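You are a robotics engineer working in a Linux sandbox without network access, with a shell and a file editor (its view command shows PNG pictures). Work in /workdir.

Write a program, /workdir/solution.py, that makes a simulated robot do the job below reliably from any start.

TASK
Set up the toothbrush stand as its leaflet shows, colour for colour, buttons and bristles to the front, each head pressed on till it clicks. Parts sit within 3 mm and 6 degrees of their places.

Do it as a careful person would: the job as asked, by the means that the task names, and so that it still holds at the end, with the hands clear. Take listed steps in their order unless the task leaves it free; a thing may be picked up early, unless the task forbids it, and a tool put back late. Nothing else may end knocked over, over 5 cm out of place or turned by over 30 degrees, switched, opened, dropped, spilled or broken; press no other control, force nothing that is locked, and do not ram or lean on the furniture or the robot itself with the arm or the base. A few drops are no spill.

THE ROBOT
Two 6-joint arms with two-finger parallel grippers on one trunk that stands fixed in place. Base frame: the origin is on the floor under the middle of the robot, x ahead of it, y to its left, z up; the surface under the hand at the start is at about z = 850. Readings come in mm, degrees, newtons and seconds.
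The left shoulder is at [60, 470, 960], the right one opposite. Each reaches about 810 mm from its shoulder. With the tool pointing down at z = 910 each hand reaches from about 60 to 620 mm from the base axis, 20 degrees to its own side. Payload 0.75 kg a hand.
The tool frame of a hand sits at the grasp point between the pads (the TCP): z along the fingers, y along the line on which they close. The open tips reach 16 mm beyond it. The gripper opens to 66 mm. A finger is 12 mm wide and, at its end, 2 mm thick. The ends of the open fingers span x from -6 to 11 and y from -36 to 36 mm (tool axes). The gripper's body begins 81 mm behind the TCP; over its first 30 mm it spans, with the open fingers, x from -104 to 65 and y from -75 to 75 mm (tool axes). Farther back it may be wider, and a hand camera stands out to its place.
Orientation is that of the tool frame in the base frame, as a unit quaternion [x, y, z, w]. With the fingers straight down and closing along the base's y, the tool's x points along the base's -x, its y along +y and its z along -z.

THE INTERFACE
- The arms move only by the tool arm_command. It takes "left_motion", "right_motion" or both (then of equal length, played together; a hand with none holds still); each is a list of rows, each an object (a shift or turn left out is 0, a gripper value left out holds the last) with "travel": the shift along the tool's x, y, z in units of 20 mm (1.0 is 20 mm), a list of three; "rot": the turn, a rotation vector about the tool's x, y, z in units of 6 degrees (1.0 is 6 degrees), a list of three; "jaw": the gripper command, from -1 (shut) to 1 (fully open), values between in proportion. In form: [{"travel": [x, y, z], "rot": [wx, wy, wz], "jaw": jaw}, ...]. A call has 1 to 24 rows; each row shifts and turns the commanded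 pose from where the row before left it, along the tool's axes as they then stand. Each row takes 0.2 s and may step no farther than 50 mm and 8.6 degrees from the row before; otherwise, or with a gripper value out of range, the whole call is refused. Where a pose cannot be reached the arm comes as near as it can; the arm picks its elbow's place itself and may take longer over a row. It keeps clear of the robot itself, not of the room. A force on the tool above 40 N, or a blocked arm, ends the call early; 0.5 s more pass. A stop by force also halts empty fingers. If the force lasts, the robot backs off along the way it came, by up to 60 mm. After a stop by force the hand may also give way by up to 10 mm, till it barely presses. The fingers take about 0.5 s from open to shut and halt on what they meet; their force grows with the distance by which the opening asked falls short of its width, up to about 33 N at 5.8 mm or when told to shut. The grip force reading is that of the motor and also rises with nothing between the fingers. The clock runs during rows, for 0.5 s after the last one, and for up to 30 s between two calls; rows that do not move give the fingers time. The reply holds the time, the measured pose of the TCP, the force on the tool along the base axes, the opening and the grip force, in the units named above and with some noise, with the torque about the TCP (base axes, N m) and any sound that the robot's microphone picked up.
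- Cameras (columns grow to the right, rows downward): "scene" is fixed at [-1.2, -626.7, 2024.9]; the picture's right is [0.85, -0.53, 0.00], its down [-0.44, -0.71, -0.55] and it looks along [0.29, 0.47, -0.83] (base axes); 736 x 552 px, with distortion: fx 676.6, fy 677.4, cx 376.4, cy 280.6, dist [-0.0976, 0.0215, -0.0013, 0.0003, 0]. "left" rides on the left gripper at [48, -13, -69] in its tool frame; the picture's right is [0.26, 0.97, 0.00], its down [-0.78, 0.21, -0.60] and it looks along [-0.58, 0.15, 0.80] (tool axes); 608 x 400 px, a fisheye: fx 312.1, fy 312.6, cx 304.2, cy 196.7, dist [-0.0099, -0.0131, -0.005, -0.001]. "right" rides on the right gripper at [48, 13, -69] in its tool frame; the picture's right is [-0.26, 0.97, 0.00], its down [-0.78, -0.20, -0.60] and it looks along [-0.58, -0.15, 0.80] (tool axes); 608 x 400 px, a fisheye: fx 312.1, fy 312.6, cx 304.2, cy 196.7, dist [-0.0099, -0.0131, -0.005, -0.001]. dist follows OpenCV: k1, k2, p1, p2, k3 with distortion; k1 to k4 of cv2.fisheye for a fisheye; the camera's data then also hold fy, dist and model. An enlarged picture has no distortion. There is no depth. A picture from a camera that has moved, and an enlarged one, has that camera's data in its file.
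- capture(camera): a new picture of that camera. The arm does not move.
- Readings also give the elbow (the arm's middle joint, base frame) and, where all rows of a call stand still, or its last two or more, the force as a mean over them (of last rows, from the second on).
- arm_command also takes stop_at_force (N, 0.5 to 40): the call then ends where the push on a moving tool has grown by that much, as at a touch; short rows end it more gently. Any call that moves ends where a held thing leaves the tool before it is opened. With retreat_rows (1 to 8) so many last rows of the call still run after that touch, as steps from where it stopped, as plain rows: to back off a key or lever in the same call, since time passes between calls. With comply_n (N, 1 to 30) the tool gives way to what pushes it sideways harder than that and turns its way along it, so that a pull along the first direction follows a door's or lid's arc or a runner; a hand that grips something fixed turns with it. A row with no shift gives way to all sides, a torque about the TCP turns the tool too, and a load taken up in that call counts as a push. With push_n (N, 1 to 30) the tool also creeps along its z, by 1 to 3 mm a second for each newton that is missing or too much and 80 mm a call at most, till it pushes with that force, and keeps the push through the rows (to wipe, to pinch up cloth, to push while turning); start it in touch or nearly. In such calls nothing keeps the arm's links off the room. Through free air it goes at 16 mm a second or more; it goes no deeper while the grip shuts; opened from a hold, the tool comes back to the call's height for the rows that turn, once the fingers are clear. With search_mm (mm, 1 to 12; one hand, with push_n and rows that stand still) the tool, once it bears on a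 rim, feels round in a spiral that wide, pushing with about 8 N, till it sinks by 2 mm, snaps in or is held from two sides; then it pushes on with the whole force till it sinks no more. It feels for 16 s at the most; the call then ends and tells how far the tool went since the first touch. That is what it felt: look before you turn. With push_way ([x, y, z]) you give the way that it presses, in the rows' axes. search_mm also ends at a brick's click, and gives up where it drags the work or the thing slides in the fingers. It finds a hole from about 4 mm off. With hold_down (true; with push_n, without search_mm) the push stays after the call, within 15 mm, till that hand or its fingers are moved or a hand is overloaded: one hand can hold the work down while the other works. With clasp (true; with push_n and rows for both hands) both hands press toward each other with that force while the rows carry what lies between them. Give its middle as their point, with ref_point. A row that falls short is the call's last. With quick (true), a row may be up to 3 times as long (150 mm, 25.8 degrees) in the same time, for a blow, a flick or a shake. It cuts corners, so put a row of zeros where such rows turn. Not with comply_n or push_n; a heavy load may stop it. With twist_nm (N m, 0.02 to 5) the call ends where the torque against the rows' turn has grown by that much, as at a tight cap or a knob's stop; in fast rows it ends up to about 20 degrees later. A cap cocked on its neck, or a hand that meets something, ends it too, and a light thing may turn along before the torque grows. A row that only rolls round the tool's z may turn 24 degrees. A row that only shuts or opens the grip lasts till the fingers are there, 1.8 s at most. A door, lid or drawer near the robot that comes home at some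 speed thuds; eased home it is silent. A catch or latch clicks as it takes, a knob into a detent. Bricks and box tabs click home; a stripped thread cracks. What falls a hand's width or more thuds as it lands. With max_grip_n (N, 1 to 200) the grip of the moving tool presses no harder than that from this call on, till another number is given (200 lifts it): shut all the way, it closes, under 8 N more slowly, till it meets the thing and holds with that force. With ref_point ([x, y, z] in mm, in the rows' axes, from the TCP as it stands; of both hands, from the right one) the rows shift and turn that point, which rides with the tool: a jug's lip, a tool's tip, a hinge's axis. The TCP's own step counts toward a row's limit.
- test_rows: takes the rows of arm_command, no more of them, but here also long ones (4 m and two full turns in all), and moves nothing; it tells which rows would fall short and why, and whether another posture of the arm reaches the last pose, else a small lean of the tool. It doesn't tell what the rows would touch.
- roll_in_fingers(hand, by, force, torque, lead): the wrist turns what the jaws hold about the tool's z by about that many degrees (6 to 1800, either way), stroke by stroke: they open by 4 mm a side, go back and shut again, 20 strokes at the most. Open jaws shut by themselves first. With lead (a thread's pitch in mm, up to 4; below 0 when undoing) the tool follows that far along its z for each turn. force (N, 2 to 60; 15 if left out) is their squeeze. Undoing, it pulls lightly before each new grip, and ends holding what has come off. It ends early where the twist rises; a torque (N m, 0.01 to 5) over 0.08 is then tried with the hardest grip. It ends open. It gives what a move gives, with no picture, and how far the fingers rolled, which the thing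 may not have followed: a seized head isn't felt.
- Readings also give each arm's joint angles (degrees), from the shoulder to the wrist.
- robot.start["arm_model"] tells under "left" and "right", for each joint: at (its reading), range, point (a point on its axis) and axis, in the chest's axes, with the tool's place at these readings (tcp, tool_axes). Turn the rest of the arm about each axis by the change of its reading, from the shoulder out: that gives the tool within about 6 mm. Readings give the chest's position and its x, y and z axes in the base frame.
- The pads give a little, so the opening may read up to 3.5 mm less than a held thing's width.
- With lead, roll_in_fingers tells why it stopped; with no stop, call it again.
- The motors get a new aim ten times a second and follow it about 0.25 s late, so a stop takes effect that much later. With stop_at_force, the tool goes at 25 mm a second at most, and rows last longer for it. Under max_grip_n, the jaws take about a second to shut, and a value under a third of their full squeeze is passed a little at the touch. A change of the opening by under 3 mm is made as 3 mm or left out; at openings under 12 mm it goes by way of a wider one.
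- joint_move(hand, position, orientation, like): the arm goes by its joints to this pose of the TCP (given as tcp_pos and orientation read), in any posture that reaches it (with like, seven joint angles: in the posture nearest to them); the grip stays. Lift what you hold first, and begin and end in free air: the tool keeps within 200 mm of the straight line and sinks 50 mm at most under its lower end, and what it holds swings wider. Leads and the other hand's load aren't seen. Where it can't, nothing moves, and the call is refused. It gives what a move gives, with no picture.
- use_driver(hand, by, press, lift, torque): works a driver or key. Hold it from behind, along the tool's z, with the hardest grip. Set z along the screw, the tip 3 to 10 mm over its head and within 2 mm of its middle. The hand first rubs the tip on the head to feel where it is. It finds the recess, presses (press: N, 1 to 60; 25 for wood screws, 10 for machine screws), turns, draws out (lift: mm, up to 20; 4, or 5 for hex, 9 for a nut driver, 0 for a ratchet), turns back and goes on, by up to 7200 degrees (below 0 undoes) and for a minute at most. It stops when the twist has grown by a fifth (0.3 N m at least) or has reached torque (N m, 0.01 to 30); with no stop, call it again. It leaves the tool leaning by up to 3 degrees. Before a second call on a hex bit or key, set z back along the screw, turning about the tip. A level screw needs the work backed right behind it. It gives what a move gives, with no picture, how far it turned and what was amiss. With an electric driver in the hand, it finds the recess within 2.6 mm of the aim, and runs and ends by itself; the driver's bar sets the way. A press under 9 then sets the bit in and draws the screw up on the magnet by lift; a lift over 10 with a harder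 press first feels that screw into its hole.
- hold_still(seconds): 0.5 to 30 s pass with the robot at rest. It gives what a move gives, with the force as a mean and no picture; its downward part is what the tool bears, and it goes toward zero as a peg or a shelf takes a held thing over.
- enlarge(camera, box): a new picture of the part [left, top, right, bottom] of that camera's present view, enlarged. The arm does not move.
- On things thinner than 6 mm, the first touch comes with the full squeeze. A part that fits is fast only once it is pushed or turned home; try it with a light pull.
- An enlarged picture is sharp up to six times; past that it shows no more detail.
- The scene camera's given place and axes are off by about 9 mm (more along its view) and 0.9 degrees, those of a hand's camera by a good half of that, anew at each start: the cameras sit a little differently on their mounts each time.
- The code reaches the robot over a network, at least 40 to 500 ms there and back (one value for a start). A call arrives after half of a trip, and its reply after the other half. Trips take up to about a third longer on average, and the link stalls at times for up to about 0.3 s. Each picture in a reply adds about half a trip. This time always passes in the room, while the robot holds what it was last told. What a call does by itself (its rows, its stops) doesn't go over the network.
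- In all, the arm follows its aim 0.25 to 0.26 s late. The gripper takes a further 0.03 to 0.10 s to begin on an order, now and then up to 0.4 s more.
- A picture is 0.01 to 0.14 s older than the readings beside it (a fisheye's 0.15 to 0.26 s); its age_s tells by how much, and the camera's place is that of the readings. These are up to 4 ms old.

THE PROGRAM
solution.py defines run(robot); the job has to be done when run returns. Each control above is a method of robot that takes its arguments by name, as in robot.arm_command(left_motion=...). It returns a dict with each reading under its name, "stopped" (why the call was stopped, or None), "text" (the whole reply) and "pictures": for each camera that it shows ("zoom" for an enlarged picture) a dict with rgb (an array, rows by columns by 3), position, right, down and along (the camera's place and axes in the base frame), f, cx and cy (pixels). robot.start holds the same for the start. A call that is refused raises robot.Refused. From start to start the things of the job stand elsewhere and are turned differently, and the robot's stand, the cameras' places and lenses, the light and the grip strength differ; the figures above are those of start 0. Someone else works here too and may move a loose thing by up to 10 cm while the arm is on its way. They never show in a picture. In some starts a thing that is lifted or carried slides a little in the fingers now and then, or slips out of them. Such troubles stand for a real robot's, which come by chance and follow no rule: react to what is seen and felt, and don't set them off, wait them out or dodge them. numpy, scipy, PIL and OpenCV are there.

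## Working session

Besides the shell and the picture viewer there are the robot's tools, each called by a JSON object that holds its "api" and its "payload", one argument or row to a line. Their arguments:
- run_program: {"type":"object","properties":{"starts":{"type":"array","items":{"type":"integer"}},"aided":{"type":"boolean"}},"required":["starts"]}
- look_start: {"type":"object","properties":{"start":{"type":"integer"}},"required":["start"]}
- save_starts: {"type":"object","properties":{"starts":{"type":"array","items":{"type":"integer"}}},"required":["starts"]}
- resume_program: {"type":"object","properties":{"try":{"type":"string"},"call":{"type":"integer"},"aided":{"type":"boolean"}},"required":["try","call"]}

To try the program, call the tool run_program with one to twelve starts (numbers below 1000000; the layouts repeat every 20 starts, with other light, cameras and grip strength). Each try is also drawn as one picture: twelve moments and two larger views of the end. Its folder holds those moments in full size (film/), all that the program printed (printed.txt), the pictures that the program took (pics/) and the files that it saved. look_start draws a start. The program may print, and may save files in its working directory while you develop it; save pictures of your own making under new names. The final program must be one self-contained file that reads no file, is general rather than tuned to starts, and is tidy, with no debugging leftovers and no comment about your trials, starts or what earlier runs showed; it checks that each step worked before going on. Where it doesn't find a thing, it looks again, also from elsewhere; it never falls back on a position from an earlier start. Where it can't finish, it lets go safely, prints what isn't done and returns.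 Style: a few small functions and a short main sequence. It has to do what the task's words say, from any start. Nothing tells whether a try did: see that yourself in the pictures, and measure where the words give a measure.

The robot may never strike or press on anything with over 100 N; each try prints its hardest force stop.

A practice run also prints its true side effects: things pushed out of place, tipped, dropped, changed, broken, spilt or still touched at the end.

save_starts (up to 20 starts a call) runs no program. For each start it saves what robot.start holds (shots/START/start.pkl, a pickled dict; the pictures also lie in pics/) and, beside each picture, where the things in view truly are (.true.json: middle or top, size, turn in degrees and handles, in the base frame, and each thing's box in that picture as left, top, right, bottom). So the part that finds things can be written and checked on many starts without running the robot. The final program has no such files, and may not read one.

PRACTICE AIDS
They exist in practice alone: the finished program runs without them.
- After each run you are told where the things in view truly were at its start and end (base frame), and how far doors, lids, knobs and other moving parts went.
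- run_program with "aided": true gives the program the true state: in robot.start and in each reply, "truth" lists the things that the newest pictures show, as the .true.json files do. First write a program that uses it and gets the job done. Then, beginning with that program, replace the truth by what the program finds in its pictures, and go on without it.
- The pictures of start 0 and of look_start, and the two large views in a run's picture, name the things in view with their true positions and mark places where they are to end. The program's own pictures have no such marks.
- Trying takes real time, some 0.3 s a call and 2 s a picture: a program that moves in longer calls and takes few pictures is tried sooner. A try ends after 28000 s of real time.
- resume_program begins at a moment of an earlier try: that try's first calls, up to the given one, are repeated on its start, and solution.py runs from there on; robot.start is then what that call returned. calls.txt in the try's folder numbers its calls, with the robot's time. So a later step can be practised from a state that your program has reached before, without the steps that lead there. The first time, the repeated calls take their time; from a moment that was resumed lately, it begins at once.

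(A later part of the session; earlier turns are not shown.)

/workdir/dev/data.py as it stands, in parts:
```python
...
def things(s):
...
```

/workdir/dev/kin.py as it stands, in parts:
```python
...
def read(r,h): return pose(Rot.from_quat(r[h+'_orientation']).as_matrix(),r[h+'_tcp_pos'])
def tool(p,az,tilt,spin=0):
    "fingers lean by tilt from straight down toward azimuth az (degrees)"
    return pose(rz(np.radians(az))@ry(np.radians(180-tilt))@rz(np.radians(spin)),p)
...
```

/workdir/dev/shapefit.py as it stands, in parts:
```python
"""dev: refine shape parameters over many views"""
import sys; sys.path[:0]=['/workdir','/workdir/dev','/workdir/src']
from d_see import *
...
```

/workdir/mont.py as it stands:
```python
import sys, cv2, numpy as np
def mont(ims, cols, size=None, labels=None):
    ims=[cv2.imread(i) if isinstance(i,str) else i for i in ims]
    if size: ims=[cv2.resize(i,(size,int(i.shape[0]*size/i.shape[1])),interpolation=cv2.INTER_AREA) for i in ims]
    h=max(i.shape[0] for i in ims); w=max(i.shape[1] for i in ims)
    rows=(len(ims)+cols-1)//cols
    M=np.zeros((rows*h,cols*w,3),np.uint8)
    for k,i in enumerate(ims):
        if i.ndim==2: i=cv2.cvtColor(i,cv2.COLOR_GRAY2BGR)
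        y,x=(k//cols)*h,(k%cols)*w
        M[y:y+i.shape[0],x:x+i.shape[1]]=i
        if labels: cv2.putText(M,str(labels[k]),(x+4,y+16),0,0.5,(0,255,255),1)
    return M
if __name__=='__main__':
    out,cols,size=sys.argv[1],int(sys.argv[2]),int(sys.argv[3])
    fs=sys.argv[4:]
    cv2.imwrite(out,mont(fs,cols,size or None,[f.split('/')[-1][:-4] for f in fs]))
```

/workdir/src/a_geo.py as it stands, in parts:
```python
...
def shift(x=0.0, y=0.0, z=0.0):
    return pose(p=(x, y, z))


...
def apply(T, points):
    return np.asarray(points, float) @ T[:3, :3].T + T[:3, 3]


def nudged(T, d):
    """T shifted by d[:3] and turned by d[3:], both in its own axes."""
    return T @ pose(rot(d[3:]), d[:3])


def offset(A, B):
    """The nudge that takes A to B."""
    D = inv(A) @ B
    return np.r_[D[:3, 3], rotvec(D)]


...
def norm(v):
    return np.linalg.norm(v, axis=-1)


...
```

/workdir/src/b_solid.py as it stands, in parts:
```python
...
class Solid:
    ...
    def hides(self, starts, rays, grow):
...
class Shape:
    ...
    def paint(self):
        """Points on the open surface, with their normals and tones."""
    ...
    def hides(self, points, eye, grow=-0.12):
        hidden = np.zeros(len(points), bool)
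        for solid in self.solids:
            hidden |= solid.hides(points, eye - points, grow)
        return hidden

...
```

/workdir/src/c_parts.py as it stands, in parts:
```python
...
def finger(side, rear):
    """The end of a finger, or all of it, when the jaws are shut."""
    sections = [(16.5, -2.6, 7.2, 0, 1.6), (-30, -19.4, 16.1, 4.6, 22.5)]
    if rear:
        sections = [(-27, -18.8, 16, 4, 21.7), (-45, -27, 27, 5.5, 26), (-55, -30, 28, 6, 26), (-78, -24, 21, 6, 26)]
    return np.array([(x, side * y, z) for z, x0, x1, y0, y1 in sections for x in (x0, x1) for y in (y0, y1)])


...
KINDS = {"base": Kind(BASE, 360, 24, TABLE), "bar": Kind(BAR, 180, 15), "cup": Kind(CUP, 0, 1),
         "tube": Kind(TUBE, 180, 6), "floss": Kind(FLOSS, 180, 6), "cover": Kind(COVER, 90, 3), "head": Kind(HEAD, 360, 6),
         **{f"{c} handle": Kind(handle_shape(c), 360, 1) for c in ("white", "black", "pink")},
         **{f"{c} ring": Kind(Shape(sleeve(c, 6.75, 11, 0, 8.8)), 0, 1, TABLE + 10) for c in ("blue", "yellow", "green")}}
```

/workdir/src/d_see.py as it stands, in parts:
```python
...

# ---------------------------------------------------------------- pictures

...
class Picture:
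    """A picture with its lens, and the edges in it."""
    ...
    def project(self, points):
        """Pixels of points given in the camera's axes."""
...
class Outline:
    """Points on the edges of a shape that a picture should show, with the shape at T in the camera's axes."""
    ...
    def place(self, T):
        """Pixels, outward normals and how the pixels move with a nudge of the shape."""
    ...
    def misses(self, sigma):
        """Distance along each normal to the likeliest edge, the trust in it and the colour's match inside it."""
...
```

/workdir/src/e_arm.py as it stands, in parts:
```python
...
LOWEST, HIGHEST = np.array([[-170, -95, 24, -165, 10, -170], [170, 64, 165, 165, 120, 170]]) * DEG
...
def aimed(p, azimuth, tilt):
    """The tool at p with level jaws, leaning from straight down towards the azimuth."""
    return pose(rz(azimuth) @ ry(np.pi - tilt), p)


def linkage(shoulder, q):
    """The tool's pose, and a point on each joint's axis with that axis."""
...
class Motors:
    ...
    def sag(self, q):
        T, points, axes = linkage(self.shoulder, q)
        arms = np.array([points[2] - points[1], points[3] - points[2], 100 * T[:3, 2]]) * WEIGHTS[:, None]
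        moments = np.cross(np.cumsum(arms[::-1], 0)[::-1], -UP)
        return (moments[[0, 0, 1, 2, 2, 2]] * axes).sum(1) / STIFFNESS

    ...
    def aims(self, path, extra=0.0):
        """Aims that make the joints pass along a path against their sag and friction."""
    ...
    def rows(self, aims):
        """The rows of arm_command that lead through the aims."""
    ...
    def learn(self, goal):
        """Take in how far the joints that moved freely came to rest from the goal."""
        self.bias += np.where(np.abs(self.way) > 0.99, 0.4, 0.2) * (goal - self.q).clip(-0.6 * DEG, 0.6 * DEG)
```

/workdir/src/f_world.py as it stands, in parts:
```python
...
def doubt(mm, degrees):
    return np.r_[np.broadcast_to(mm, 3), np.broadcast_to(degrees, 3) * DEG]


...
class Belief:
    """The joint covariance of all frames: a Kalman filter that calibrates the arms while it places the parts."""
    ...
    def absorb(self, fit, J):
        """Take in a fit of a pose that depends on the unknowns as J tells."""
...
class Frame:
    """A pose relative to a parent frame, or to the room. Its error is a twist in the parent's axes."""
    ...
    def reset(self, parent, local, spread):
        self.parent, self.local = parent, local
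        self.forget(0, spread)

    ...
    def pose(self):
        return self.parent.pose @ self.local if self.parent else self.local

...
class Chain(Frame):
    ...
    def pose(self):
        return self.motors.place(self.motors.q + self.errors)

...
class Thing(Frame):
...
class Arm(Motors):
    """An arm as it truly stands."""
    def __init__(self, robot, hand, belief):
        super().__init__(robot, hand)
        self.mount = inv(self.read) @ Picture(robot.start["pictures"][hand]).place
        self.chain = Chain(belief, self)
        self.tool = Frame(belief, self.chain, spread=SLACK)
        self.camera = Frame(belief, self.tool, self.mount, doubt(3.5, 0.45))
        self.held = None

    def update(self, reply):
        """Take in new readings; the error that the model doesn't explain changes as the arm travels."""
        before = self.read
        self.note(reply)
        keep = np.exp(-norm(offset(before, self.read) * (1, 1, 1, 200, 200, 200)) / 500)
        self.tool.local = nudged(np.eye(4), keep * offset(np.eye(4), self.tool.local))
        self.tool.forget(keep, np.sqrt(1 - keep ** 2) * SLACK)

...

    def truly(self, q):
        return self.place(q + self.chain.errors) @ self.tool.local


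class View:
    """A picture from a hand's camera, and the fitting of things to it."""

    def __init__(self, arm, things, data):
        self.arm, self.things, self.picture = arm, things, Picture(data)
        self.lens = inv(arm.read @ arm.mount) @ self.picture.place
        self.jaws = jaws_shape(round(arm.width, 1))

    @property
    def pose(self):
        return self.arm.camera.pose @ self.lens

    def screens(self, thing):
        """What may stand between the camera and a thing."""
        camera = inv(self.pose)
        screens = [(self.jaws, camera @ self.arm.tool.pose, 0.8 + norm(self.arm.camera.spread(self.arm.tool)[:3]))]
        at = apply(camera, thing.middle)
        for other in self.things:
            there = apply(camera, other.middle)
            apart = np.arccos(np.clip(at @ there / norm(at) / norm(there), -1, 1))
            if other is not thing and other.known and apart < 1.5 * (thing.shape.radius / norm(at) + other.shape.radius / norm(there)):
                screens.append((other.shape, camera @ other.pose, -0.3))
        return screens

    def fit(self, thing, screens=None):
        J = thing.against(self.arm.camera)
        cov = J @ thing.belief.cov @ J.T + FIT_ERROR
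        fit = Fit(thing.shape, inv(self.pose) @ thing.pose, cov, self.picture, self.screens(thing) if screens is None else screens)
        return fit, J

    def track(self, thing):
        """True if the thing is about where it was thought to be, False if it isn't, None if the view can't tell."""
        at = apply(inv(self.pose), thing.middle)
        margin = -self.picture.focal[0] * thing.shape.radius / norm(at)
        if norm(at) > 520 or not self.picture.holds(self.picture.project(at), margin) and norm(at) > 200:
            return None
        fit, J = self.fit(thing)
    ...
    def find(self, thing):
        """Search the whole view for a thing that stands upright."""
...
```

```bash
cd /workdir && python3 - <<'E'
s=open('src/f_world.py').read()
s=s.replace('''        self.held = None
''','''        self.held, self.heard = None, ""
''')
s=s.replace('''    def truly(self, q):
        return self.place(q + self.chain.errors) @ self.tool.local
''','''    def truly(self, q):
        return self.place(q + self.chain.errors) @ self.tool.local

    def reach(self, T):
        """The readings for T if the arm gets there, else None."""
        q = self.joints(T)
        return q if (q > LOWEST).all() and (q < HIGHEST).all() else None

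    def line(self, T, step=6.0):
        """A straight path from here to T."""
        here = self.tool.pose
        d = offset(here, T)
        n = int(max(norm(d[:3]) / step, norm(d[3:]) * 300 / step)) + 1
        return [self.joints(nudged(here, d * (k + 1) / n)) for k in range(n)]

    def sweep(self, corners):
        """A path from here through joint angles, eased at its corners."""
        path, last = [], self.q
        for q in corners:
            span = max(norm(self.place(q)[:3, 3] - self.place(last)[:3, 3]) / 26, np.abs(q - last).max() / (4 * DEG))
            n = int(span) + 2
            path += [last + (q - last) * (1 - np.cos(np.pi * (k + 1) / n)) / 2 for k in range(n)]
            last = q
        return path

    def send(self, rows, **options):
        """Play rows; false if the robot stopped them."""
        self.heard = ""
        for first in range(0, len(rows), 24):
            reply = self.robot.arm_command(**{self.hand + "_motion": rows[first:first + 24]}, **options)
            self.update(reply)
            self.heard += reply["text"]
            if reply["stopped"]:
                self.aim = self.q - self.sag(self.q)
                return False
        return True

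    def follow(self, path, extra=0.0, free=True):
        done = self.send(self.rows(self.aims(path, extra)) + [{}])
        note("follow", self, path[-1], free)  # DEV
        if done and free:
            self.learn(path[-1])
        return done

    def miss(self, T):
        """How far the fingertips, or the foot of what they hold, are from where they would be at T."""
        points = [(0, 0, 10)] + ([self.held.local[:3, 3]] if self.held else [])
        return norm(apply(T, points) - apply(self.tool.pose, points)).max()

    def settle(self, T, within=0.8, tries=5):
        self.follow(self.line(T))
        for _ in range(tries):
            if self.miss(T) < within:
                break
            self.follow([self.joints(T)])

    def jaws(self, width, **options):
        return self.send([{"jaw": float(np.clip(width / 33 - 1, -1, 1))}, {}], **options)
''')
open('src/f_world.py','w').write(s)
E
cat > src/g_plan.py <<'E'
from f_world import *  # DEV

# ---------------------------------------------------------------- keeping clear

def balls(low, high, radius):
    """Balls (x, y, z, r) that fill a box."""
    ticks = [np.linspace(a + radius - 2, b - radius + 2, int((b - a - 2 * radius + 4) / radius / 1.4) + 2) for a, b in zip(low, high)]
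    return np.array([(*p, radius) for p in itertools.product(*ticks)])


def finger_balls(side):
    ends = np.vstack([finger(side, False), finger(side, True)[4:]]).reshape(-1, 4, 3)
    corners = np.vstack([np.linspace(a, b, int((a[0, 2] - b[0, 2]) / 5) + 1, endpoint=False) for a, b in zip(ends, ends[1:])])
    points = np.concatenate([corners, (corners + corners[:, [1, 3, 0, 2]]) / 2], 1).reshape(-1, 3)
    return np.c_[points, np.zeros(len(points))]


FINGERS = finger_balls(1), finger_balls(-1)
GRIPPER = np.vstack([balls((-38, -76, -100), (20, 76, -71), 12), balls((10, -25, -108), (34, 25, -86), 10),
                     balls((30, -22, -92), (65, 22, -69), 9), balls((-104, -22, -140), (-40, 22, -90), 14),
                     balls((-38, -40, -135), (20, 40, -100), 16), balls((-32, -32, -225), (32, 32, -135), 24)])
RIM = TABLE + 12  # all but the fingers stays above the rims of the trays
SIGHT = np.array([-np.sin(15 * DEG), 0, np.cos(15 * DEG)])  # the way past the fingers from a hand's camera


class Stuck(Exception):
    """Something can't be done."""


class World:
    """The arms, the things around them, and ways between them."""

    def __init__(self, robot):
        names = ["base"] + [name for name in KINDS if name not in ("base", "head", "cover")] + ["head", "cover"] * 3
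        self.robot, self.belief, self.fixtures = robot, Belief(len(names) + 7), []
        self.left, self.right = Arm(robot, "left", self.belief), Arm(robot, "right", self.belief)
        self.things = [Thing(self.belief, name, KINDS[name]) for name in names]
        self.base, self.probe = self.things[0], Frame(self.belief)

    def named(self, word):
        return [thing for thing in self.things if word in thing.name]

    def obstacles(self, skip=()):
        return self.fixtures + [(t.shape, t.pose) for t in self.things if t.known and t not in skip]

    def room(self, arm, path, width, obstacles, load=None, floor=TABLE + 5):
        """The clearance, up to 25 mm, of the arm and its load (points in the tool's axes) at each step of a path."""
        hand = np.vstack([f + (0, side * width / 2, 0, 0) for f, side in zip(FINGERS, (1, -1))] + [GRIPPER])
        if load is not None:
            hand = np.vstack([hand, np.c_[load, np.zeros(len(load))]])
        points = []
        for q in path:
            T, joints, _ = linkage(arm.shoulder, q + arm.chain.errors)
            points.append(np.vstack([apply(T @ arm.tool.local, hand[:, :3]), np.linspace(joints[3], joints[2], 7)]))
        points, radii = np.array(points), np.r_[hand[:, 3], 45, 50, np.full(5, 38)]
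        gaps = np.minimum(points[..., 2] - np.where(radii > 0, RIM + radii, floor), 25)
        for shape, T in obstacles:
            local = apply(inv(T), points)
            near = (np.abs(local - shape.middle) - (shape.high - shape.middle)).max(2) - radii < 25
            if near.any():
                gaps[near] = np.minimum(gaps[near], shape.distance(local[near]) - radii[np.nonzero(near)[1]])
        return gaps.min(1)

    def route(self, arm, goal):
        """Corners of a clear way to the joint angles goal: straight if that will do, else back and over."""
        load = apply(arm.held.local, arm.held.shape.paint[0]) if arm.held else None
        obstacles = self.obstacles([arm.held])
        first, last = self.room(arm, [arm.q, goal], arm.width, obstacles, load, TABLE)
        best = -np.inf, None
        for back, rise in sorted(itertools.product((0, 50, 110), (0, 40, 90, 150, 220, 290)), key=sum):
            ends = [arm.truly(q) for q in (arm.q, goal)]
            top = min(T[2, 3] for T in ends) + rise
            vias = [arm.reach(shift(*-back * T[:2, 2], max(top - T[2, 3], 0)) @ T) for T in ends]
            corners = [arm.q] + [q for q in vias if q is not None] + [goal]
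            path = np.vstack([np.linspace(a, b, int(np.abs(a - b).max() / (2 * DEG)) + 2) for a, b in zip(corners, corners[1:])])
            run = np.cumsum(np.r_[0, norm(np.diff([arm.place(q)[:3, 3] for q in path], axis=0))])
            needed = np.minimum(20, np.minimum(first + 0.15 * run, last + 0.15 * (run[-1] - run)))
            spare = (self.room(arm, path, arm.width, obstacles, load, TABLE) - needed).min()
            best = max(best, (spare, corners), key=lambda b: b[0])
            if spare > -2:
                break
        if best[0] < -12:
            raise Stuck(f"the {arm.hand} arm has no clear way")
        return [b for a, b in zip(best[1], best[1][1:]) if np.abs(a - b).max() > 0.2 * DEG or b is goal]

    def move(self, arm, T):
        if not arm.follow(arm.sweep(self.route(arm, arm.joints(T)))):
            raise Stuck(f"the {arm.hand} arm was stopped on its way")

    def park(self, arm):
        self.move(arm, aimed((260, 490 * arm.side, 1190), 0, 10 * DEG))

    def viewpoints(self, arm, point, distance, azimuth, tilt, skip=()):
        """Clear poses from which the camera sees a point, the nearest to a wanted direction first."""
        obstacles = self.obstacles([arm.held])
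        turns = itertools.product(np.arange(-90, 91, 15), np.arange(-60, 61, 10), (1, 1.25, 1.5))
        for a, t, far in sorted(turns, key=lambda c: np.hypot(c[0] / 2, c[1]) + 60 * c[2]):
            T = aimed((0, 0, 0), azimuth + a * DEG, tilt + t * DEG)
            T[:3, 3] = point - apply(T, arm.mount[:3, 3] + far * distance * SIGHT)
            q, eye = arm.reach(T), apply(T, arm.mount[:3, 3])
            if q is None or strain(q) > 1 or self.room(arm, [q], arm.width, obstacles)[0] < 20:
                continue
            if not any(shape.hides(apply(inv(S), [point]), apply(inv(S), eye), 3)[0] for shape, S in self.obstacles(skip)):
                yield T

    def view(self, arm, around=None, radius=0):
        """A picture from a hand's camera: all that it sees, or enlarged around a point."""
        if around is None:
            return View(arm, self.things, self.robot.capture(camera=arm.hand)["pictures"][arm.hand])
        at, lens = apply(inv(arm.camera.pose), around), arm.lens
        half = np.clip(lens.focal[0] * radius / norm(at), 45, 190)
        middle = lens.project(at).clip(half, lens.size - 1 - half)
        box = np.r_[middle - half, middle + half].round().astype(int).tolist()
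        return View(arm, self.things, self.robot.enlarge(camera=arm.hand, box=box)["pictures"]["zoom"])

    def look(self, arm, around=None, radius=0):
        """Take a picture and follow all things in it; view.seen tells which are there and which are not."""
        view = self.view(arm, around, radius)
        view.seen = {t: view.track(t) for t in sorted(self.things, key=lambda t: -t.shape.radius) if t.known}
        note("view", view)  # DEV
        return view


def strain(q):
    """How awkward a posture is: 0 at ease, over 1 near a limit or a singular wrist."""
    elbow, roll, pitch = q[2:5] / DEG
    return max((45 - elbow) / 18, (35 - pitch) / 18, (pitch - 100) / 17, (abs(roll) - 100) / 45, 0)
E
python3 - <<'E'
s=open('/workdir/src/f_world.py').read()
s=s.replace('''        self.mount = inv(self.read) @ Picture(robot.start["pictures"][hand]).place
''','''        self.lens = Picture(robot.start["pictures"][hand])
        self.mount = inv(self.read) @ self.lens.place
''')
open('/workdir/src/f_world.py','w').write(s)
E
cat > dev/hooks.py <<'E'
"""dev hooks: note() calls in the sources end up here"""
import builtins,os,pickle,time,sys
import numpy as np, cv2
np.set_printoptions(precision=1,suppress=True,linewidth=220)
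LOG=[]; STATE=dict(live=False,n=0,calls=0,t0=time.time(),fits=[])
def say(*a):
    if STATE['live']:
        with open('log.txt','a') as f: print(f"[{STATE['calls']}]",*a,file=f)
def overlay(view,items):
    from shapefit import Outline
    im=np.ascontiguousarray(view.picture.rgb[...,::-1])
    for shape,T,screens in items:
        o=Outline(shape,T,view.picture,screens,300)
        if len(o.points)==0: continue
        m,t,_=o.misses(1.5)
        for u,mm,tt in list(zip(o.pixels,m,t))[::2]:
            cv2.circle(im,tuple(np.round(u*16).astype(int)),9,(0,255,0) if abs(mm)<1.3 and tt>.3 else (255,0,255),-1,cv2.LINE_AA,4)
    return im
def note(tag,*a):
    if not STATE['live']: LOG.append((tag,*a)); return
    from a_geo import inv,DEG,offset,doubt if False else inv
E
cat > dev/hooks.py <<'E'
"""dev hooks: note() calls in the sources end up here"""
import builtins,os,pickle,time,sys
sys.path[:0]=['/workdir/src']
import numpy as np, cv2
cv2.setNumThreads(1)
from d_see import *
np.set_printoptions(precision=1,suppress=True,linewidth=220)
LOG=[]; S=dict(live=False,n=0,calls=0,fits=[],truth=None)
def say(*a):
    if S['live']:
        with open('log.txt','a') as f: print(f"[{S['calls']}]",*a,file=f)
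def overlay(view):
    im=np.ascontiguousarray(view.picture.rgb[...,::-1])
    for t in view.things:
        if not t.known or norm(t.middle-view.pose[:3,3])>520: continue
        o=Outline(t.shape,inv(view.pose)@t.pose,view.picture,view.screens(t),300)
        if len(o.points)==0: continue
        m,tr,_=o.misses(1.5)
        for u,mm,tt in list(zip(o.pixels,m,tr))[::2]:
            cv2.circle(im,tuple(np.round(u*16).astype(int)),9,(0,255,0) if abs(mm)<1.3 and tt>.3 else (255,0,255),-1,cv2.LINE_AA,4)
    return im
def short(n): return ''.join(w[:4] if i==0 else w[0].upper() for i,w in enumerate(n.split()))
def note(tag,*a):
    if not S['live']: LOG.append((tag,*a)); return
    if tag in('track','find'):
        v,t,f=a
        if f.length: S['fits'].append(f"{'?' if tag=='find' else ''}{short(getattr(t,'name','jaws'))} {f.edges:.2f}/{f.colour:.2f}/s{f.share:.1f}/z{f.surprise:.0f}".replace('0.','.'))
    elif tag=='view':
        S['n']+=1; v=a[0]; os.makedirs('ov',exist_ok=True); cv2.imwrite(f"ov/{S['n']:03d}.jpg",overlay(v),[1,88])
        say(f"view {S['n']} {v.arm.hand[0]}",' '.join(S['fits'])); S['fits']=[]
    elif tag=='follow':
        arm,q,free=a; d=arm.place(arm.q)[:3,3]-arm.place(q)[:3,3]
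        say('  go',arm.place(q)[:3,3].round(),'miss',d,'dq',np.array2string((arm.q-q)/DEG,precision=2),'F',arm.force.round(),'w',arm.width,'' if free else 'contact')
    elif tag=='mark':
        w=a[0]; r=w.robot; objs=[w,w.left,w.right]
        for o in objs: o.robot=None
        for arm in objs[1:]: arm.lens.cache={}; arm.lens.tones=arm.lens.smooth=arm.lens.rgb=None
        os.makedirs('st',exist_ok=True); pickle.dump(w,open(f"st/{S['calls']}.pkl",'wb'))
        for o in objs: o.robot=r
        say('MARK',*a[1:],'cpu %.0f'%time.process_time())
    else: say(tag,*a)
builtins.note=note
class Rec:
    "wraps robot: counts and logs calls"
    def __init__(s,robot,calls=0):
        s._r=robot; s.start=robot.start; s.Refused=robot.Refused; s.f=open('log.pkl','wb'); S.update(live=True,calls=calls)
    def __getattr__(s,name):
        def call(**kw):
            r=getattr(s._r,name)(**kw); S['calls']+=1
            if r.get('truth'): S['truth']=r['truth']
            d={k:v for k,v in r.items() if k not in('pictures','scene','left','right','zoom')}
            pickle.dump((name,kw,d),s.f); s.f.flush()
            extra=[l for l in r['text'].splitlines() if any(w in l.lower() for w in('sound','click','thud','heard'))]
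            if r['stopped'] or extra: say('!!',name,r['stopped'],*extra)
            return r
        return call
def restore(robot,path):
    w=pickle.load(open(path,'rb')); robot=Rec(robot,int(os.path.basename(path)[:-4]))
    for o in(w,w.left,w.right): o.robot=robot
    return w
E
cat > src/h_survey.py <<'E'
from g_plan import *  # DEV

# ---------------------------------------------------------------- finding things

def sees(world, arm, point, distance, azimuth, tilt, skip=()):
    """Move to a viewpoint and look; None if there is no such place."""
    for T in itertools.islice(world.viewpoints(arm, point, distance, azimuth, tilt, skip), 1):
        world.move(arm, T)
        return world.look(arm)


def find_fingers(world, view):
    """Tie a camera to the fingers that it shows."""
    jaws = world.probe
    jaws.reset(view.arm.tool, np.eye(4), doubt(0.25, 0.2))
    jaws.shape = view.jaws
    fit, J = view.fit(jaws, [])
    note("track", view, jaws, fit)  # DEV
    if fit.quality > 0.5:
        world.belief.absorb(fit, J)


def calibrate(world, arm):
    """Find the base and view it from several sides, which tells how the arm truly stands."""
    base, side = world.base, arm.side
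    for x, y, azimuth in ((300, 170, -15), (330, 90, -25), (260, 100, -5), (380, 200, -50)):
        world.move(arm, aimed((x, y * side, 1185), azimuth * side * DEG, 3 * DEG))
        view = world.look(arm)
        found = view.seen.get(base) or view.find(base)
        note("view", view)  # DEV
        if found:
            break
    else:
        raise Stuck("the base isn't to be seen")
    for distance, azimuth, tilt in ((300, -65, 0), (290, -35, 35), (300, 5, 15)):
        view = sees(world, arm, base.middle, distance, azimuth * side * DEG, tilt * DEG, [base])
    find_fingers(world, view)


def own_parts(world, arm):
    return [t for t in world.things[1:] if (t.name == "bar" or " " in t.name) == (arm is world.left)]


def survey(world, arm):
    """Find the parts on an arm's side of the table."""
    x, y = world.base.middle[0], arm.side
    for dx, dy, azimuth, tilt in ((0, 250, -10, 10), (0, 360, 10, 10), (-60, 120, -20, 0), (70, 280, -50, 0), (70, 300, 40, 0),
                                  (-40, 460, 0, 0), (-80, 280, 20, 0), (100, 420, 0, 10)):
        missing = [t for t in own_parts(world, arm) if not t.known]
        if not missing:
            return
        view = sees(world, arm, np.array([x + dx, y * dy, TABLE]), 380, azimuth * y * DEG, tilt * DEG, world.things)
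        for thing in missing:
            view.find(thing)
        note("view", view)  # DEV
E
cat > solution.py <<'E'
import os; os.environ['OMP_NUM_THREADS']=os.environ['OPENBLAS_NUM_THREADS']='1'
import sys; sys.path[:0]=['/workdir/dev','/workdir/src']
import hooks
from h_survey import *
def run(robot):
    robot=hooks.Rec(robot); w=World(robot)
    w.park(w.right)
    for arm in (w.left,w.right):
        calibrate(w,arm); survey(w,arm)
        T=arm.tool.pose
        for d in ([0,0,-30],[5,0,0],[0,0,-10],[0,3,-3]):
            T=shift(*d)@T; arm.settle(T,.5); note('settled',arm.miss(T))
        w.park(arm)
        note('cal',arm.chain.errors/DEG,offset(arm.mount,arm.camera.local)/doubt(1,1))
    note('mark',w)
    print([t.name for t in w.things if not t.known])
E
python3 -c "
import sys; sys.path[:0]=['dev','src']
import hooks; from h_survey import *; print(len(GRIPPER),FINGERS[0].shape)"
```

```text
184 (176, 4)
```

{"api": "run_program", "payload": {
  "starts": [12,13]
}}

```text
start 12: the program ran to its end; ended at 140 s after 78 calls; force stops 0; side effects: none; picture: runs/016_start12/film.png
truly, at the start (base frame, mm): toothbrush stand base middle [390.0, 86.0, 869.0], turned 10.0 degrees; brush holder bar middle [314.0, 315.0, 864.0], turned 92.0 degrees; white toothbrush handle middle [394.0, 330.0, 937.0], turned -62.0 degrees; blue ring middle [474.0, 266.0, 865.0], turned -87.0 degrees; bristle cover middle [409.0, -179.0, 867.0], turned 21.0 degrees; black toothbrush handle middle [398.0, 262.0, 937.0], turned -117.0 degrees; yellow ring middle [467.0, 402.0, 865.0], turned -87.0 degrees; bristle cover middle [356.0, -152.0, 867.0], turned -97.0 degrees; pink toothbrush handle middle [391.0, 398.0, 937.0], turned -77.0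 degrees; green ring middle [470.0, 334.0, 865.0], turned -87.0 degrees; bristle cover middle [345.0, -373.0, 867.0], turned 28.0 degrees; rinse cup middle [472.0, -180.0, 895.0], turned -90.0 degrees; mint toothpaste tube middle [506.0, -254.0, 917.0], turned 130.0 degrees; purple floss box middle [436.0, -343.0, 879.0], turned 106.0 degrees; sonic brush head middle [316.0, -171.0, 893.0], turned -110.0 degrees; sonic brush head middle [316.0, -232.0, 893.0], turned -75.0 degrees
truly, at the end (base frame, mm): toothbrush stand base middle [390.0, 86.0, 869.0], turned 10.0 degrees; brush holder bar middle [314.0, 315.0, 864.0], turned 92.0 degrees; white toothbrush handle middle [394.0, 330.0, 937.0], turned -62.0 degrees; blue ring middle [474.0, 266.0, 865.0], turned -87.0 degrees; bristle cover middle [409.0, -179.0, 867.0], turned 21.0 degrees; black toothbrush handle middle [398.0, 262.0, 937.0], turned -117.0 degrees; yellow ring middle [467.0, 402.0, 865.0], turned -87.0 degrees; bristle cover middle [356.0, -152.0, 867.0], turned -97.0 degrees; pink toothbrush handle middle [391.0, 398.0, 937.0], turned -77.0 degrees; green ring middle [470.0, 334.0, 865.0], turned -87.0 degrees; bristle cover middle [345.0, -373.0, 867.0], turned 28.0 degrees; rinse cup middle [472.0, -180.0, 895.0], turned -90.0 degrees; mint toothpaste tube middle [506.0, -254.0, 917.0], turned 130.0 degrees; purple floss box middle [436.0, -343.0, 879.0], turned 106.0 degrees; sonic brush head middle [316.0, -171.0, 893.0], turned -110.0 degrees; sonic brush head middle [316.0, -232.0, 893.0], turned -75.0 degrees
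[]

start 13: the program crashed; ended at 25 s after 10 calls; force stops 0; side effects: none; picture: runs/016_start13/film.png
truly, at the start (base frame, mm): toothbrush stand base middle [429.0, -38.0, 869.0], turned -27.0 degrees; brush holder bar middle [364.0, 283.0, 864.0], turned -92.0 degrees; white toothbrush handle middle [437.0, 270.0, 937.0], turned -67.0 degrees; blue ring middle [510.0, 199.0, 865.0], turned -92.0 degrees; bristle cover middle [477.0, -228.0, 867.0], turned -97.0 degrees; black toothbrush handle middle [434.0, 202.0, 937.0], turned -122.0 degrees; yellow ring middle [516.0, 335.0, 865.0], turned -92.0 degrees; bristle cover middle [476.0, -291.0, 867.0], turned 134.0 degrees; pink toothbrush handle middle [440.0, 338.0, 937.0], turned -82.0 degrees; green ring middle [513.0, 267.0, 865.0], turned -92.0 degrees; bristle cover middle [458.0, -395.0, 867.0], turned -98.0 degrees; rinse cup middle [550.0, -250.0, 895.0], turned 174.0 degrees; mint toothpaste tube middle [527.0, -388.0, 917.0], turned -38.0 degrees; purple floss box middle [422.0, -340.0, 879.0], turned -21.0 degrees; sonic brush head middle [373.0, -222.0, 893.0], turned -113.0 degrees; sonic brush head middle [370.0, -283.0, 893.0], turned -78.0 degrees
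truly, at the end (base frame, mm): toothbrush stand base middle [429.0, -38.0, 869.0], turned -27.0 degrees; brush holder bar middle [364.0, 283.0, 864.0], turned -92.0 degrees; white toothbrush handle middle [437.0, 270.0, 937.0], turned -67.0 degrees; blue ring middle [510.0, 199.0, 865.0], turned -92.0 degrees; bristle cover middle [477.0, -228.0, 867.0], turned -97.0 degrees; black toothbrush handle middle [434.0, 202.0, 937.0], turned -122.0 degrees; yellow ring middle [516.0, 335.0, 865.0], turned -92.0 degrees; bristle cover middle [476.0, -291.0, 867.0], turned 134.0 degrees; pink toothbrush handle middle [440.0, 338.0, 937.0], turned -82.0 degrees; green ring middle [513.0, 267.0, 865.0], turned -92.0 degrees; bristle cover middle [458.0, -395.0, 867.0], turned -98.0 degrees; rinse cup middle [550.0, -250.0, 895.0], turned 174.0 degrees; mint toothpaste tube middle [527.0, -388.0, 917.0], turned -38.0 degrees; purple floss box middle [422.0, -340.0, 879.0], turned -21.0 degrees; sonic brush head middle [373.0, -222.0, 893.0], turned -113.0 degrees; sonic brush head middle [370.0, -283.0, 893.0], turned -78.0 degrees
Traceback (most recent call last):
  File "solution.py", line 9, in run
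    calibrate(w,arm); survey(w,arm)
    ~~~~~~~~~^^^^^^^
  File "/workdir/src/h_survey.py", line 34, in calibrate
    raise Stuck("the base isn't to be seen")
g_plan.Stuck: the base isn't to be seen
```

```bash
cd /workdir && cut -c1-260 runs/016_start13/log.txt | grep view; echo; cut -c1-230 runs/016_start12/log.txt | sed -n 1,62p; python3 mont.py tmp/m1.png 4 450 runs/016_start13/ov/00[2468].jpg
```

```text
[4] view 1 l 
[4] view 2 l ?base .09/.50/s.6/z2 ?base .28/.53/s.4/z3 ?base .19/.42/s.3/z2 ?base .33/.72/s.3/z3 ?base .18/.59/s.3/z5 ?base .33/.62/s.4/z3 ?base .15/.44/s.2/z2 ?base .68/.87/s.3/z4
[6] view 3 l 
[6] view 4 l ?base .31/.94/s.6/z1 ?base .26/.80/s.6/z2 ?base .73/.97/s.6/z4 ?base .14/.64/s.8/z3 ?base .75/.97/s.6/z1 ?base .75/.97/s.6/z2 ?base .32/.91/s.6/z3 ?base .16/.60/s.9/z3
[8] view 5 l 
[8] view 6 l ?base .16/.54/s.7/z4 ?base .15/.55/s.7/z3 ?base .71/.99/s.3/z6 ?base .11/.46/s.8/z2 ?base .15/.51/s.9/z2 ?base .12/.48/s.5/z4 ?base .37/.71/s.3/z5 ?base .26/.41/s.8/z4
[10] view 7 l 
[10] view 8 l ?base .78/.91/s.4/z3 ?base .11/.76/s.5/z4 ?base .15/.74/s.6/z3 ?base .38/.94/s.3/z3 ?base .44/.95/s.3/z6 ?base .16/.73/s.5/z2 ?base .16/.69/s.6/z3

[1]   go [ 260. -490. 1190.] miss [0.3 1.  3.5] dq [ 0.72  0.04 -0.72 -0.45  0.19  0.67] F [1. 0. 1.] w 65.9 
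[2]   go [ 300.  170. 1185.] miss [-0.1  1.3 -1.3] dq [ 0.13 -0.06  0.34 -0.05  0.14  0.17] F [-3.  3. -4.] w 65.9 
[3] view 1 l 
[3] view 2 l ?base .19/.65/s.7/z2 ?base .26/.77/s.9/z3 ?base .24/.64/s.8/z1 ?base .18/.62/s1.0/z2 ?base .23/.61/s.8/z2 ?base .65/.96/s.9/z3 ?base .20/.65/s.7/z1 ?base .20/.60/s.7/z2
[4]   go [ 387.  115. 1089.] miss [-0.1  1.3  0.1] dq [ 0.02 -0.14  0.21  0.21  0.1  -0.03] F [-5.  6. -5.] w 65.9 
[5] view 3 l base .85/.97/s.9/z4
[6]   go [ 289.  181. 1027.] miss [ 0.7 -2.2  1.5] dq [-0.05  0.19 -0.34 -0.   -0.19 -0.02] F [-0.  2.  0.] w 65.9 
[7] view 4 l base .80/.94/s.8/z5
[8]   go [ 303.   94. 1076.] miss [ 1.2  2.  -0.7] dq [ 0.26 -0.13  0.32 -0.02 -0.04  0.03] F [-3.  6. -3.] w 65.9 
[9] view 5 l base .89/.97/s.7/z2
[10]   go [ 294.  279. 1135.] miss [-0.2 -1.4  1.1] dq [-0.28  0.16 -0.35  0.11  0.17 -0.26] F [-0. -0. -0.] w 65.9 
[11] view 6 l jaws .99/.87/s1.0/z4 base .78/.96/s.6/z1
[11] view 7 l ?bar .95/.96/s.7/z3 ?bar .94/.96/s.7/z1 ?bar .24/.29/s.8/z2 ?whitH .07/.91/s1.0/z3 ?blacH .68/.71/s1.0/z2 ?blacH .27/.44/s1.0/z2 ?pinkH .68/.81/s.7/z1
[12]   go [ 290.  354. 1135.] miss [-0.6 -0.4  1.4] dq [-0.3  -0.15 -0.11  0.2   0.04 -0.15] F [-0. -0.  1.] w 65.9 
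[13] view 8 l base .78/.96/s.5/z1 bar .88/.97/s.5/z0 blacH .54/.46/s.5/z1 pinkH .71/.85/s1.0/z1
[13] view 9 l ?whitH .27/.77/s.7/z4
[14]   go [ 289.  148. 1147.] miss [ 0.1  1.7 -2.3] dq [ 0.23 -0.39  1.01 -0.16 -0.48  0.28] F [-3.  4. -4.] w 65.9 
[15] view 10 l base .82/.97/s1.0/z1 bar .84/.95/s1.0/z1 blacH .42/.52/s.5/z1 pinkH .73/.85/s1.0/z1
[15] view 11 l ?whitH .75/.86/s1.0/z2 ?whitH .13/.78/s.9/z1 ?whitH .06/.85/s.6/z1
[16]   go [ 440.  325. 1147.] miss [ 1.1  1.4 -1.8] dq [ 0.18  0.25 -0.    0.12  0.08 -0.13] F [-1.  1. -2.] w 65.9 
[17] view 12 l base .80/.96/s.4/z1 bar .90/.79/s.2/z1 whitH .49/.95/s.6/z2 blacH .72/.71/s1.0/z2
[17] view 13 l ?blueR .76/.90/s1.0/z0 ?yellR .91/.97/s1.0/z0 ?greeR .93/.96/s1.0/z0
[18]   go [ 441.  326. 1116.] miss [ 0.6 -0.   0.1] dq [-0.04  0.14 -0.21  0.14  0.06  0.05] F [ 6. -2.  3.] w 65.9 
[19]   go [ 441.  326. 1116.] miss [ 0.2 -0.6 -0. ] dq [-0.07  0.09 -0.12  0.02  0.03 -0.02] F [ 5. -2.  1.] w 65.9 
[20]   go [ 441.  326. 1116.] miss [-0.3 -0.5 -0.4] dq [-0.03 -0.04  0.15 -0.1  -0.1  -0.  ] F [ 7. -3.  3.] w 65.9 
[21]   go [ 441.  326. 1116.] miss [ 0.2  0.6 -0.3] dq [-0.03 -0.04  0.11  0.25 -0.09  0.08] F [-4.  2. -3.] w 65.9 
[22]   go [ 441.  326. 1116.] miss [ 0.7 -0.3 -0.4] dq [-0.    0.05  0.01  0.01 -0.18 -0.32] F [ 0.  0. -0.] w 65.9 
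[23]   go [ 441.  326. 1116.] miss [ 0.  -0.7 -0.2] dq [-0.04  0.05 -0.02 -0.1  -0.02 -0.02] F [ 3. -2.  1.] w 65.9 
[23] settled 0.71459472372458
[24]   go [ 446.  326. 1116.] miss [-0.2 -0.8 -1. ] dq [-0.09  0.52 -0.54 -0.05  0.71  0.24] F [-6.  2. -4.] w 65.9 
[25]   go [ 446.  326. 1116.] miss [ 0.8  0.8 -0.2] dq [ 0.19  0.28 -0.36 -0.08  0.32 -0.01] F [ 6. -3.  2.] w 65.9 
[26]   go [ 446.  326. 1116.] miss [-0.6 -1.3  0.2] dq [-0.16  0.17 -0.29 -0.09  0.35  0.01] F [ 4. -1.  0.] w 65.9 
[27]   go [ 446.  326. 1116.] miss [0.1 0.2 0.6] dq [ 0.03 -0.15  0.09  0.   -0.17 -0.03] F [ 6. -2.  3.] w 65.9 
[28]   go [ 446.  326. 1116.] miss [0.1 0.2 0.3] dq [ 0.03 -0.16  0.17  0.   -0.24 -0.03] F [-1.  1. -1.] w 65.9 
[28] settled 0.393477629904117
[29]   go [ 446.  326. 1106.] miss [0.  0.3 0.1] dq [ 0.04 -0.29  0.39 -0.   -0.44 -0.  ] F [ 7. -4.  3.] w 65.9 
[29] settled 0.3330827513623009
[30]   go [ 446.  329. 1103.] miss [-0.3  1.1  0.6] dq [ 0.12 -0.03 -0.07  0.03  0.22  0.08] F [ 5. -3.  4.] w 65.9 
[31]   go [ 446.  329. 1103.] miss [ 0.1 -1.4 -1.7] dq [-0.18 -0.04  0.39  0.01 -0.47 -0.33] F [ 2. -1.  3.] w 65.9 
[32]   go [ 446.  329. 1103.] miss [0.2 0.4 0.2] dq [ 0.1   0.2  -0.31 -0.08  0.35  0.04] F [-6.  1. -4.] w 65.9 
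[32] settled 0.49007904320775086
[33]   go [ 261.  488. 1190.] miss [-1.1 -0.8  2.1] dq [-0.48 -0.29 -0.21  0.3   0.06 -0.33] F [ 0. -0.  2.] w 65.9 
[33] cal [-0.  -0.2  0.2  0.5  0.   1.8] [-0.2  2.8  8.5  0.   0.1 -0.5]
[34]   go [ 300. -170. 1185.] miss [ 0.1 -2.2 -2.6] dq [-0.11 -0.44  1.18 -0.21 -0.39 -0.25] F [-2. -4. -5.] w 65.9 
[35] view 14 r base .86/.96/s.4/z2
[35] view 15 r 
[36]   go [ 363.  -14. 1062.] miss [ 0.6 -1.5 -0.9] dq [-0.16  0.13 -0.13  0.06  0.44  0.41] F [-4. -6. -4.] w 65.9 
[37] view 16 r base .87/.94/s.9/z3 whitH .83/.97/s.2/z1 blacH .75/.87/s.7/z2 blueR .62/.53/s1.0/z1 greeR .70/.48/s1.0/z0
[38]   go [ 283.   -8. 1030.] miss [ 1.3  1.2 -2.9] dq [-0.23  0.44 -0.18  0.37 -0.23 -0.65] F [1. 4. 2.] w 65.9 
[39] view 17 r base .82/.84/s.8/z3 bar .98/.53/s.9/z1
[40]   go [ 275.   54. 1063.] miss [-0.6 -1.1  0.7] dq [ 0.04 -0.06 -0.06 -0.01  0.36  0.05] F [-1. -6. -2.] w 65.9 
[41] view 18 r base .92/.95/s.8/z1 bar .98/.82/s.3/z1 whitH .83/.58/s.3/z1 blacH .71/.63/s.3/z0 pinkH .78/.54/s.2/z0
[42]   go [ 301. -284. 1139.] miss [2.1 0.5 1.7] dq [-0.1   0.37 -0.65 -0.18  0.18 -0.05] F [ 1. -0.  1.] w 65.9 
[43] view 19 r jaws .99/.85/s1.0/z3 base .85/.92/s.4/z2
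[43] view 20 r ?cup .90/.74/s.8/z1 ?tube .55/.66/s1.0/z2 ?tube .48/.65/s1.0/z5 ?flos 1.00/.88/s1.0/z2 ?flos .82/.88/s1.0/z7 ?flos .46/.54/s1.0/z2 ?head .14/.78/s1.0/z3 ?head .28/.88/s1.0/z1 ?head .31/.85/s.9/z2 ?head .71/.82/s1.0/
[44]   go [ 295. -362. 1138.] miss [2.4 1.3 2.4] dq [ 0.22  0.47 -0.79 -0.35  0.14  0.16] F [ 1. -1.  1.] w 65.9 
[45] view 21 r cup .95/.64/s.4/z1 flos 1.00/.93/s1.0/z1 cove 1.00/.85/s1.0/z1 cove .98/.62/s1.0/z1
[45] view 22 r 
[46]   go [ 293. -152. 1150.] miss [-1.3 -3.1 -1.9] dq [-0.09 -0.78  1.49 -0.01 -0.52 -0.15] F [-3. -4. -4.] w 65.9 
[47] view 23 r base .92/.97/s.2/z1 cup .95/.58/s1.0/z0 head .68/.67/s1.0/z0 flos 1.00/.90/s.7/z1 cove .99/.74/s1.0/z1 cove 1.00/.75/s1.0/z0 cove 1.00/.90/s1.0/z1
[47] view 24 r ?tube .77/.75/s.8/z4 ?tube .55/.65/s.8/z1 ?head .23/.74/s1.0/z2 ?head .36/.90/s1.0/z3 ?head .36/.93/s1.0/z1 ?head .30/.65/s1.0/z1 ?head .23/.74/s1.0/z2 ?head .36/.90/s1.0/z3 ?head .36/.93/s1.0/z1 ?head .30/.65/s1.0/
[48]   go [ 442. -330. 1150.] miss [ 0.5  1.7 -0.7] dq [ 0.31  0.45 -0.5  -0.26  0.33  0.37] F [6. 2. 4.] w 65.9 
```

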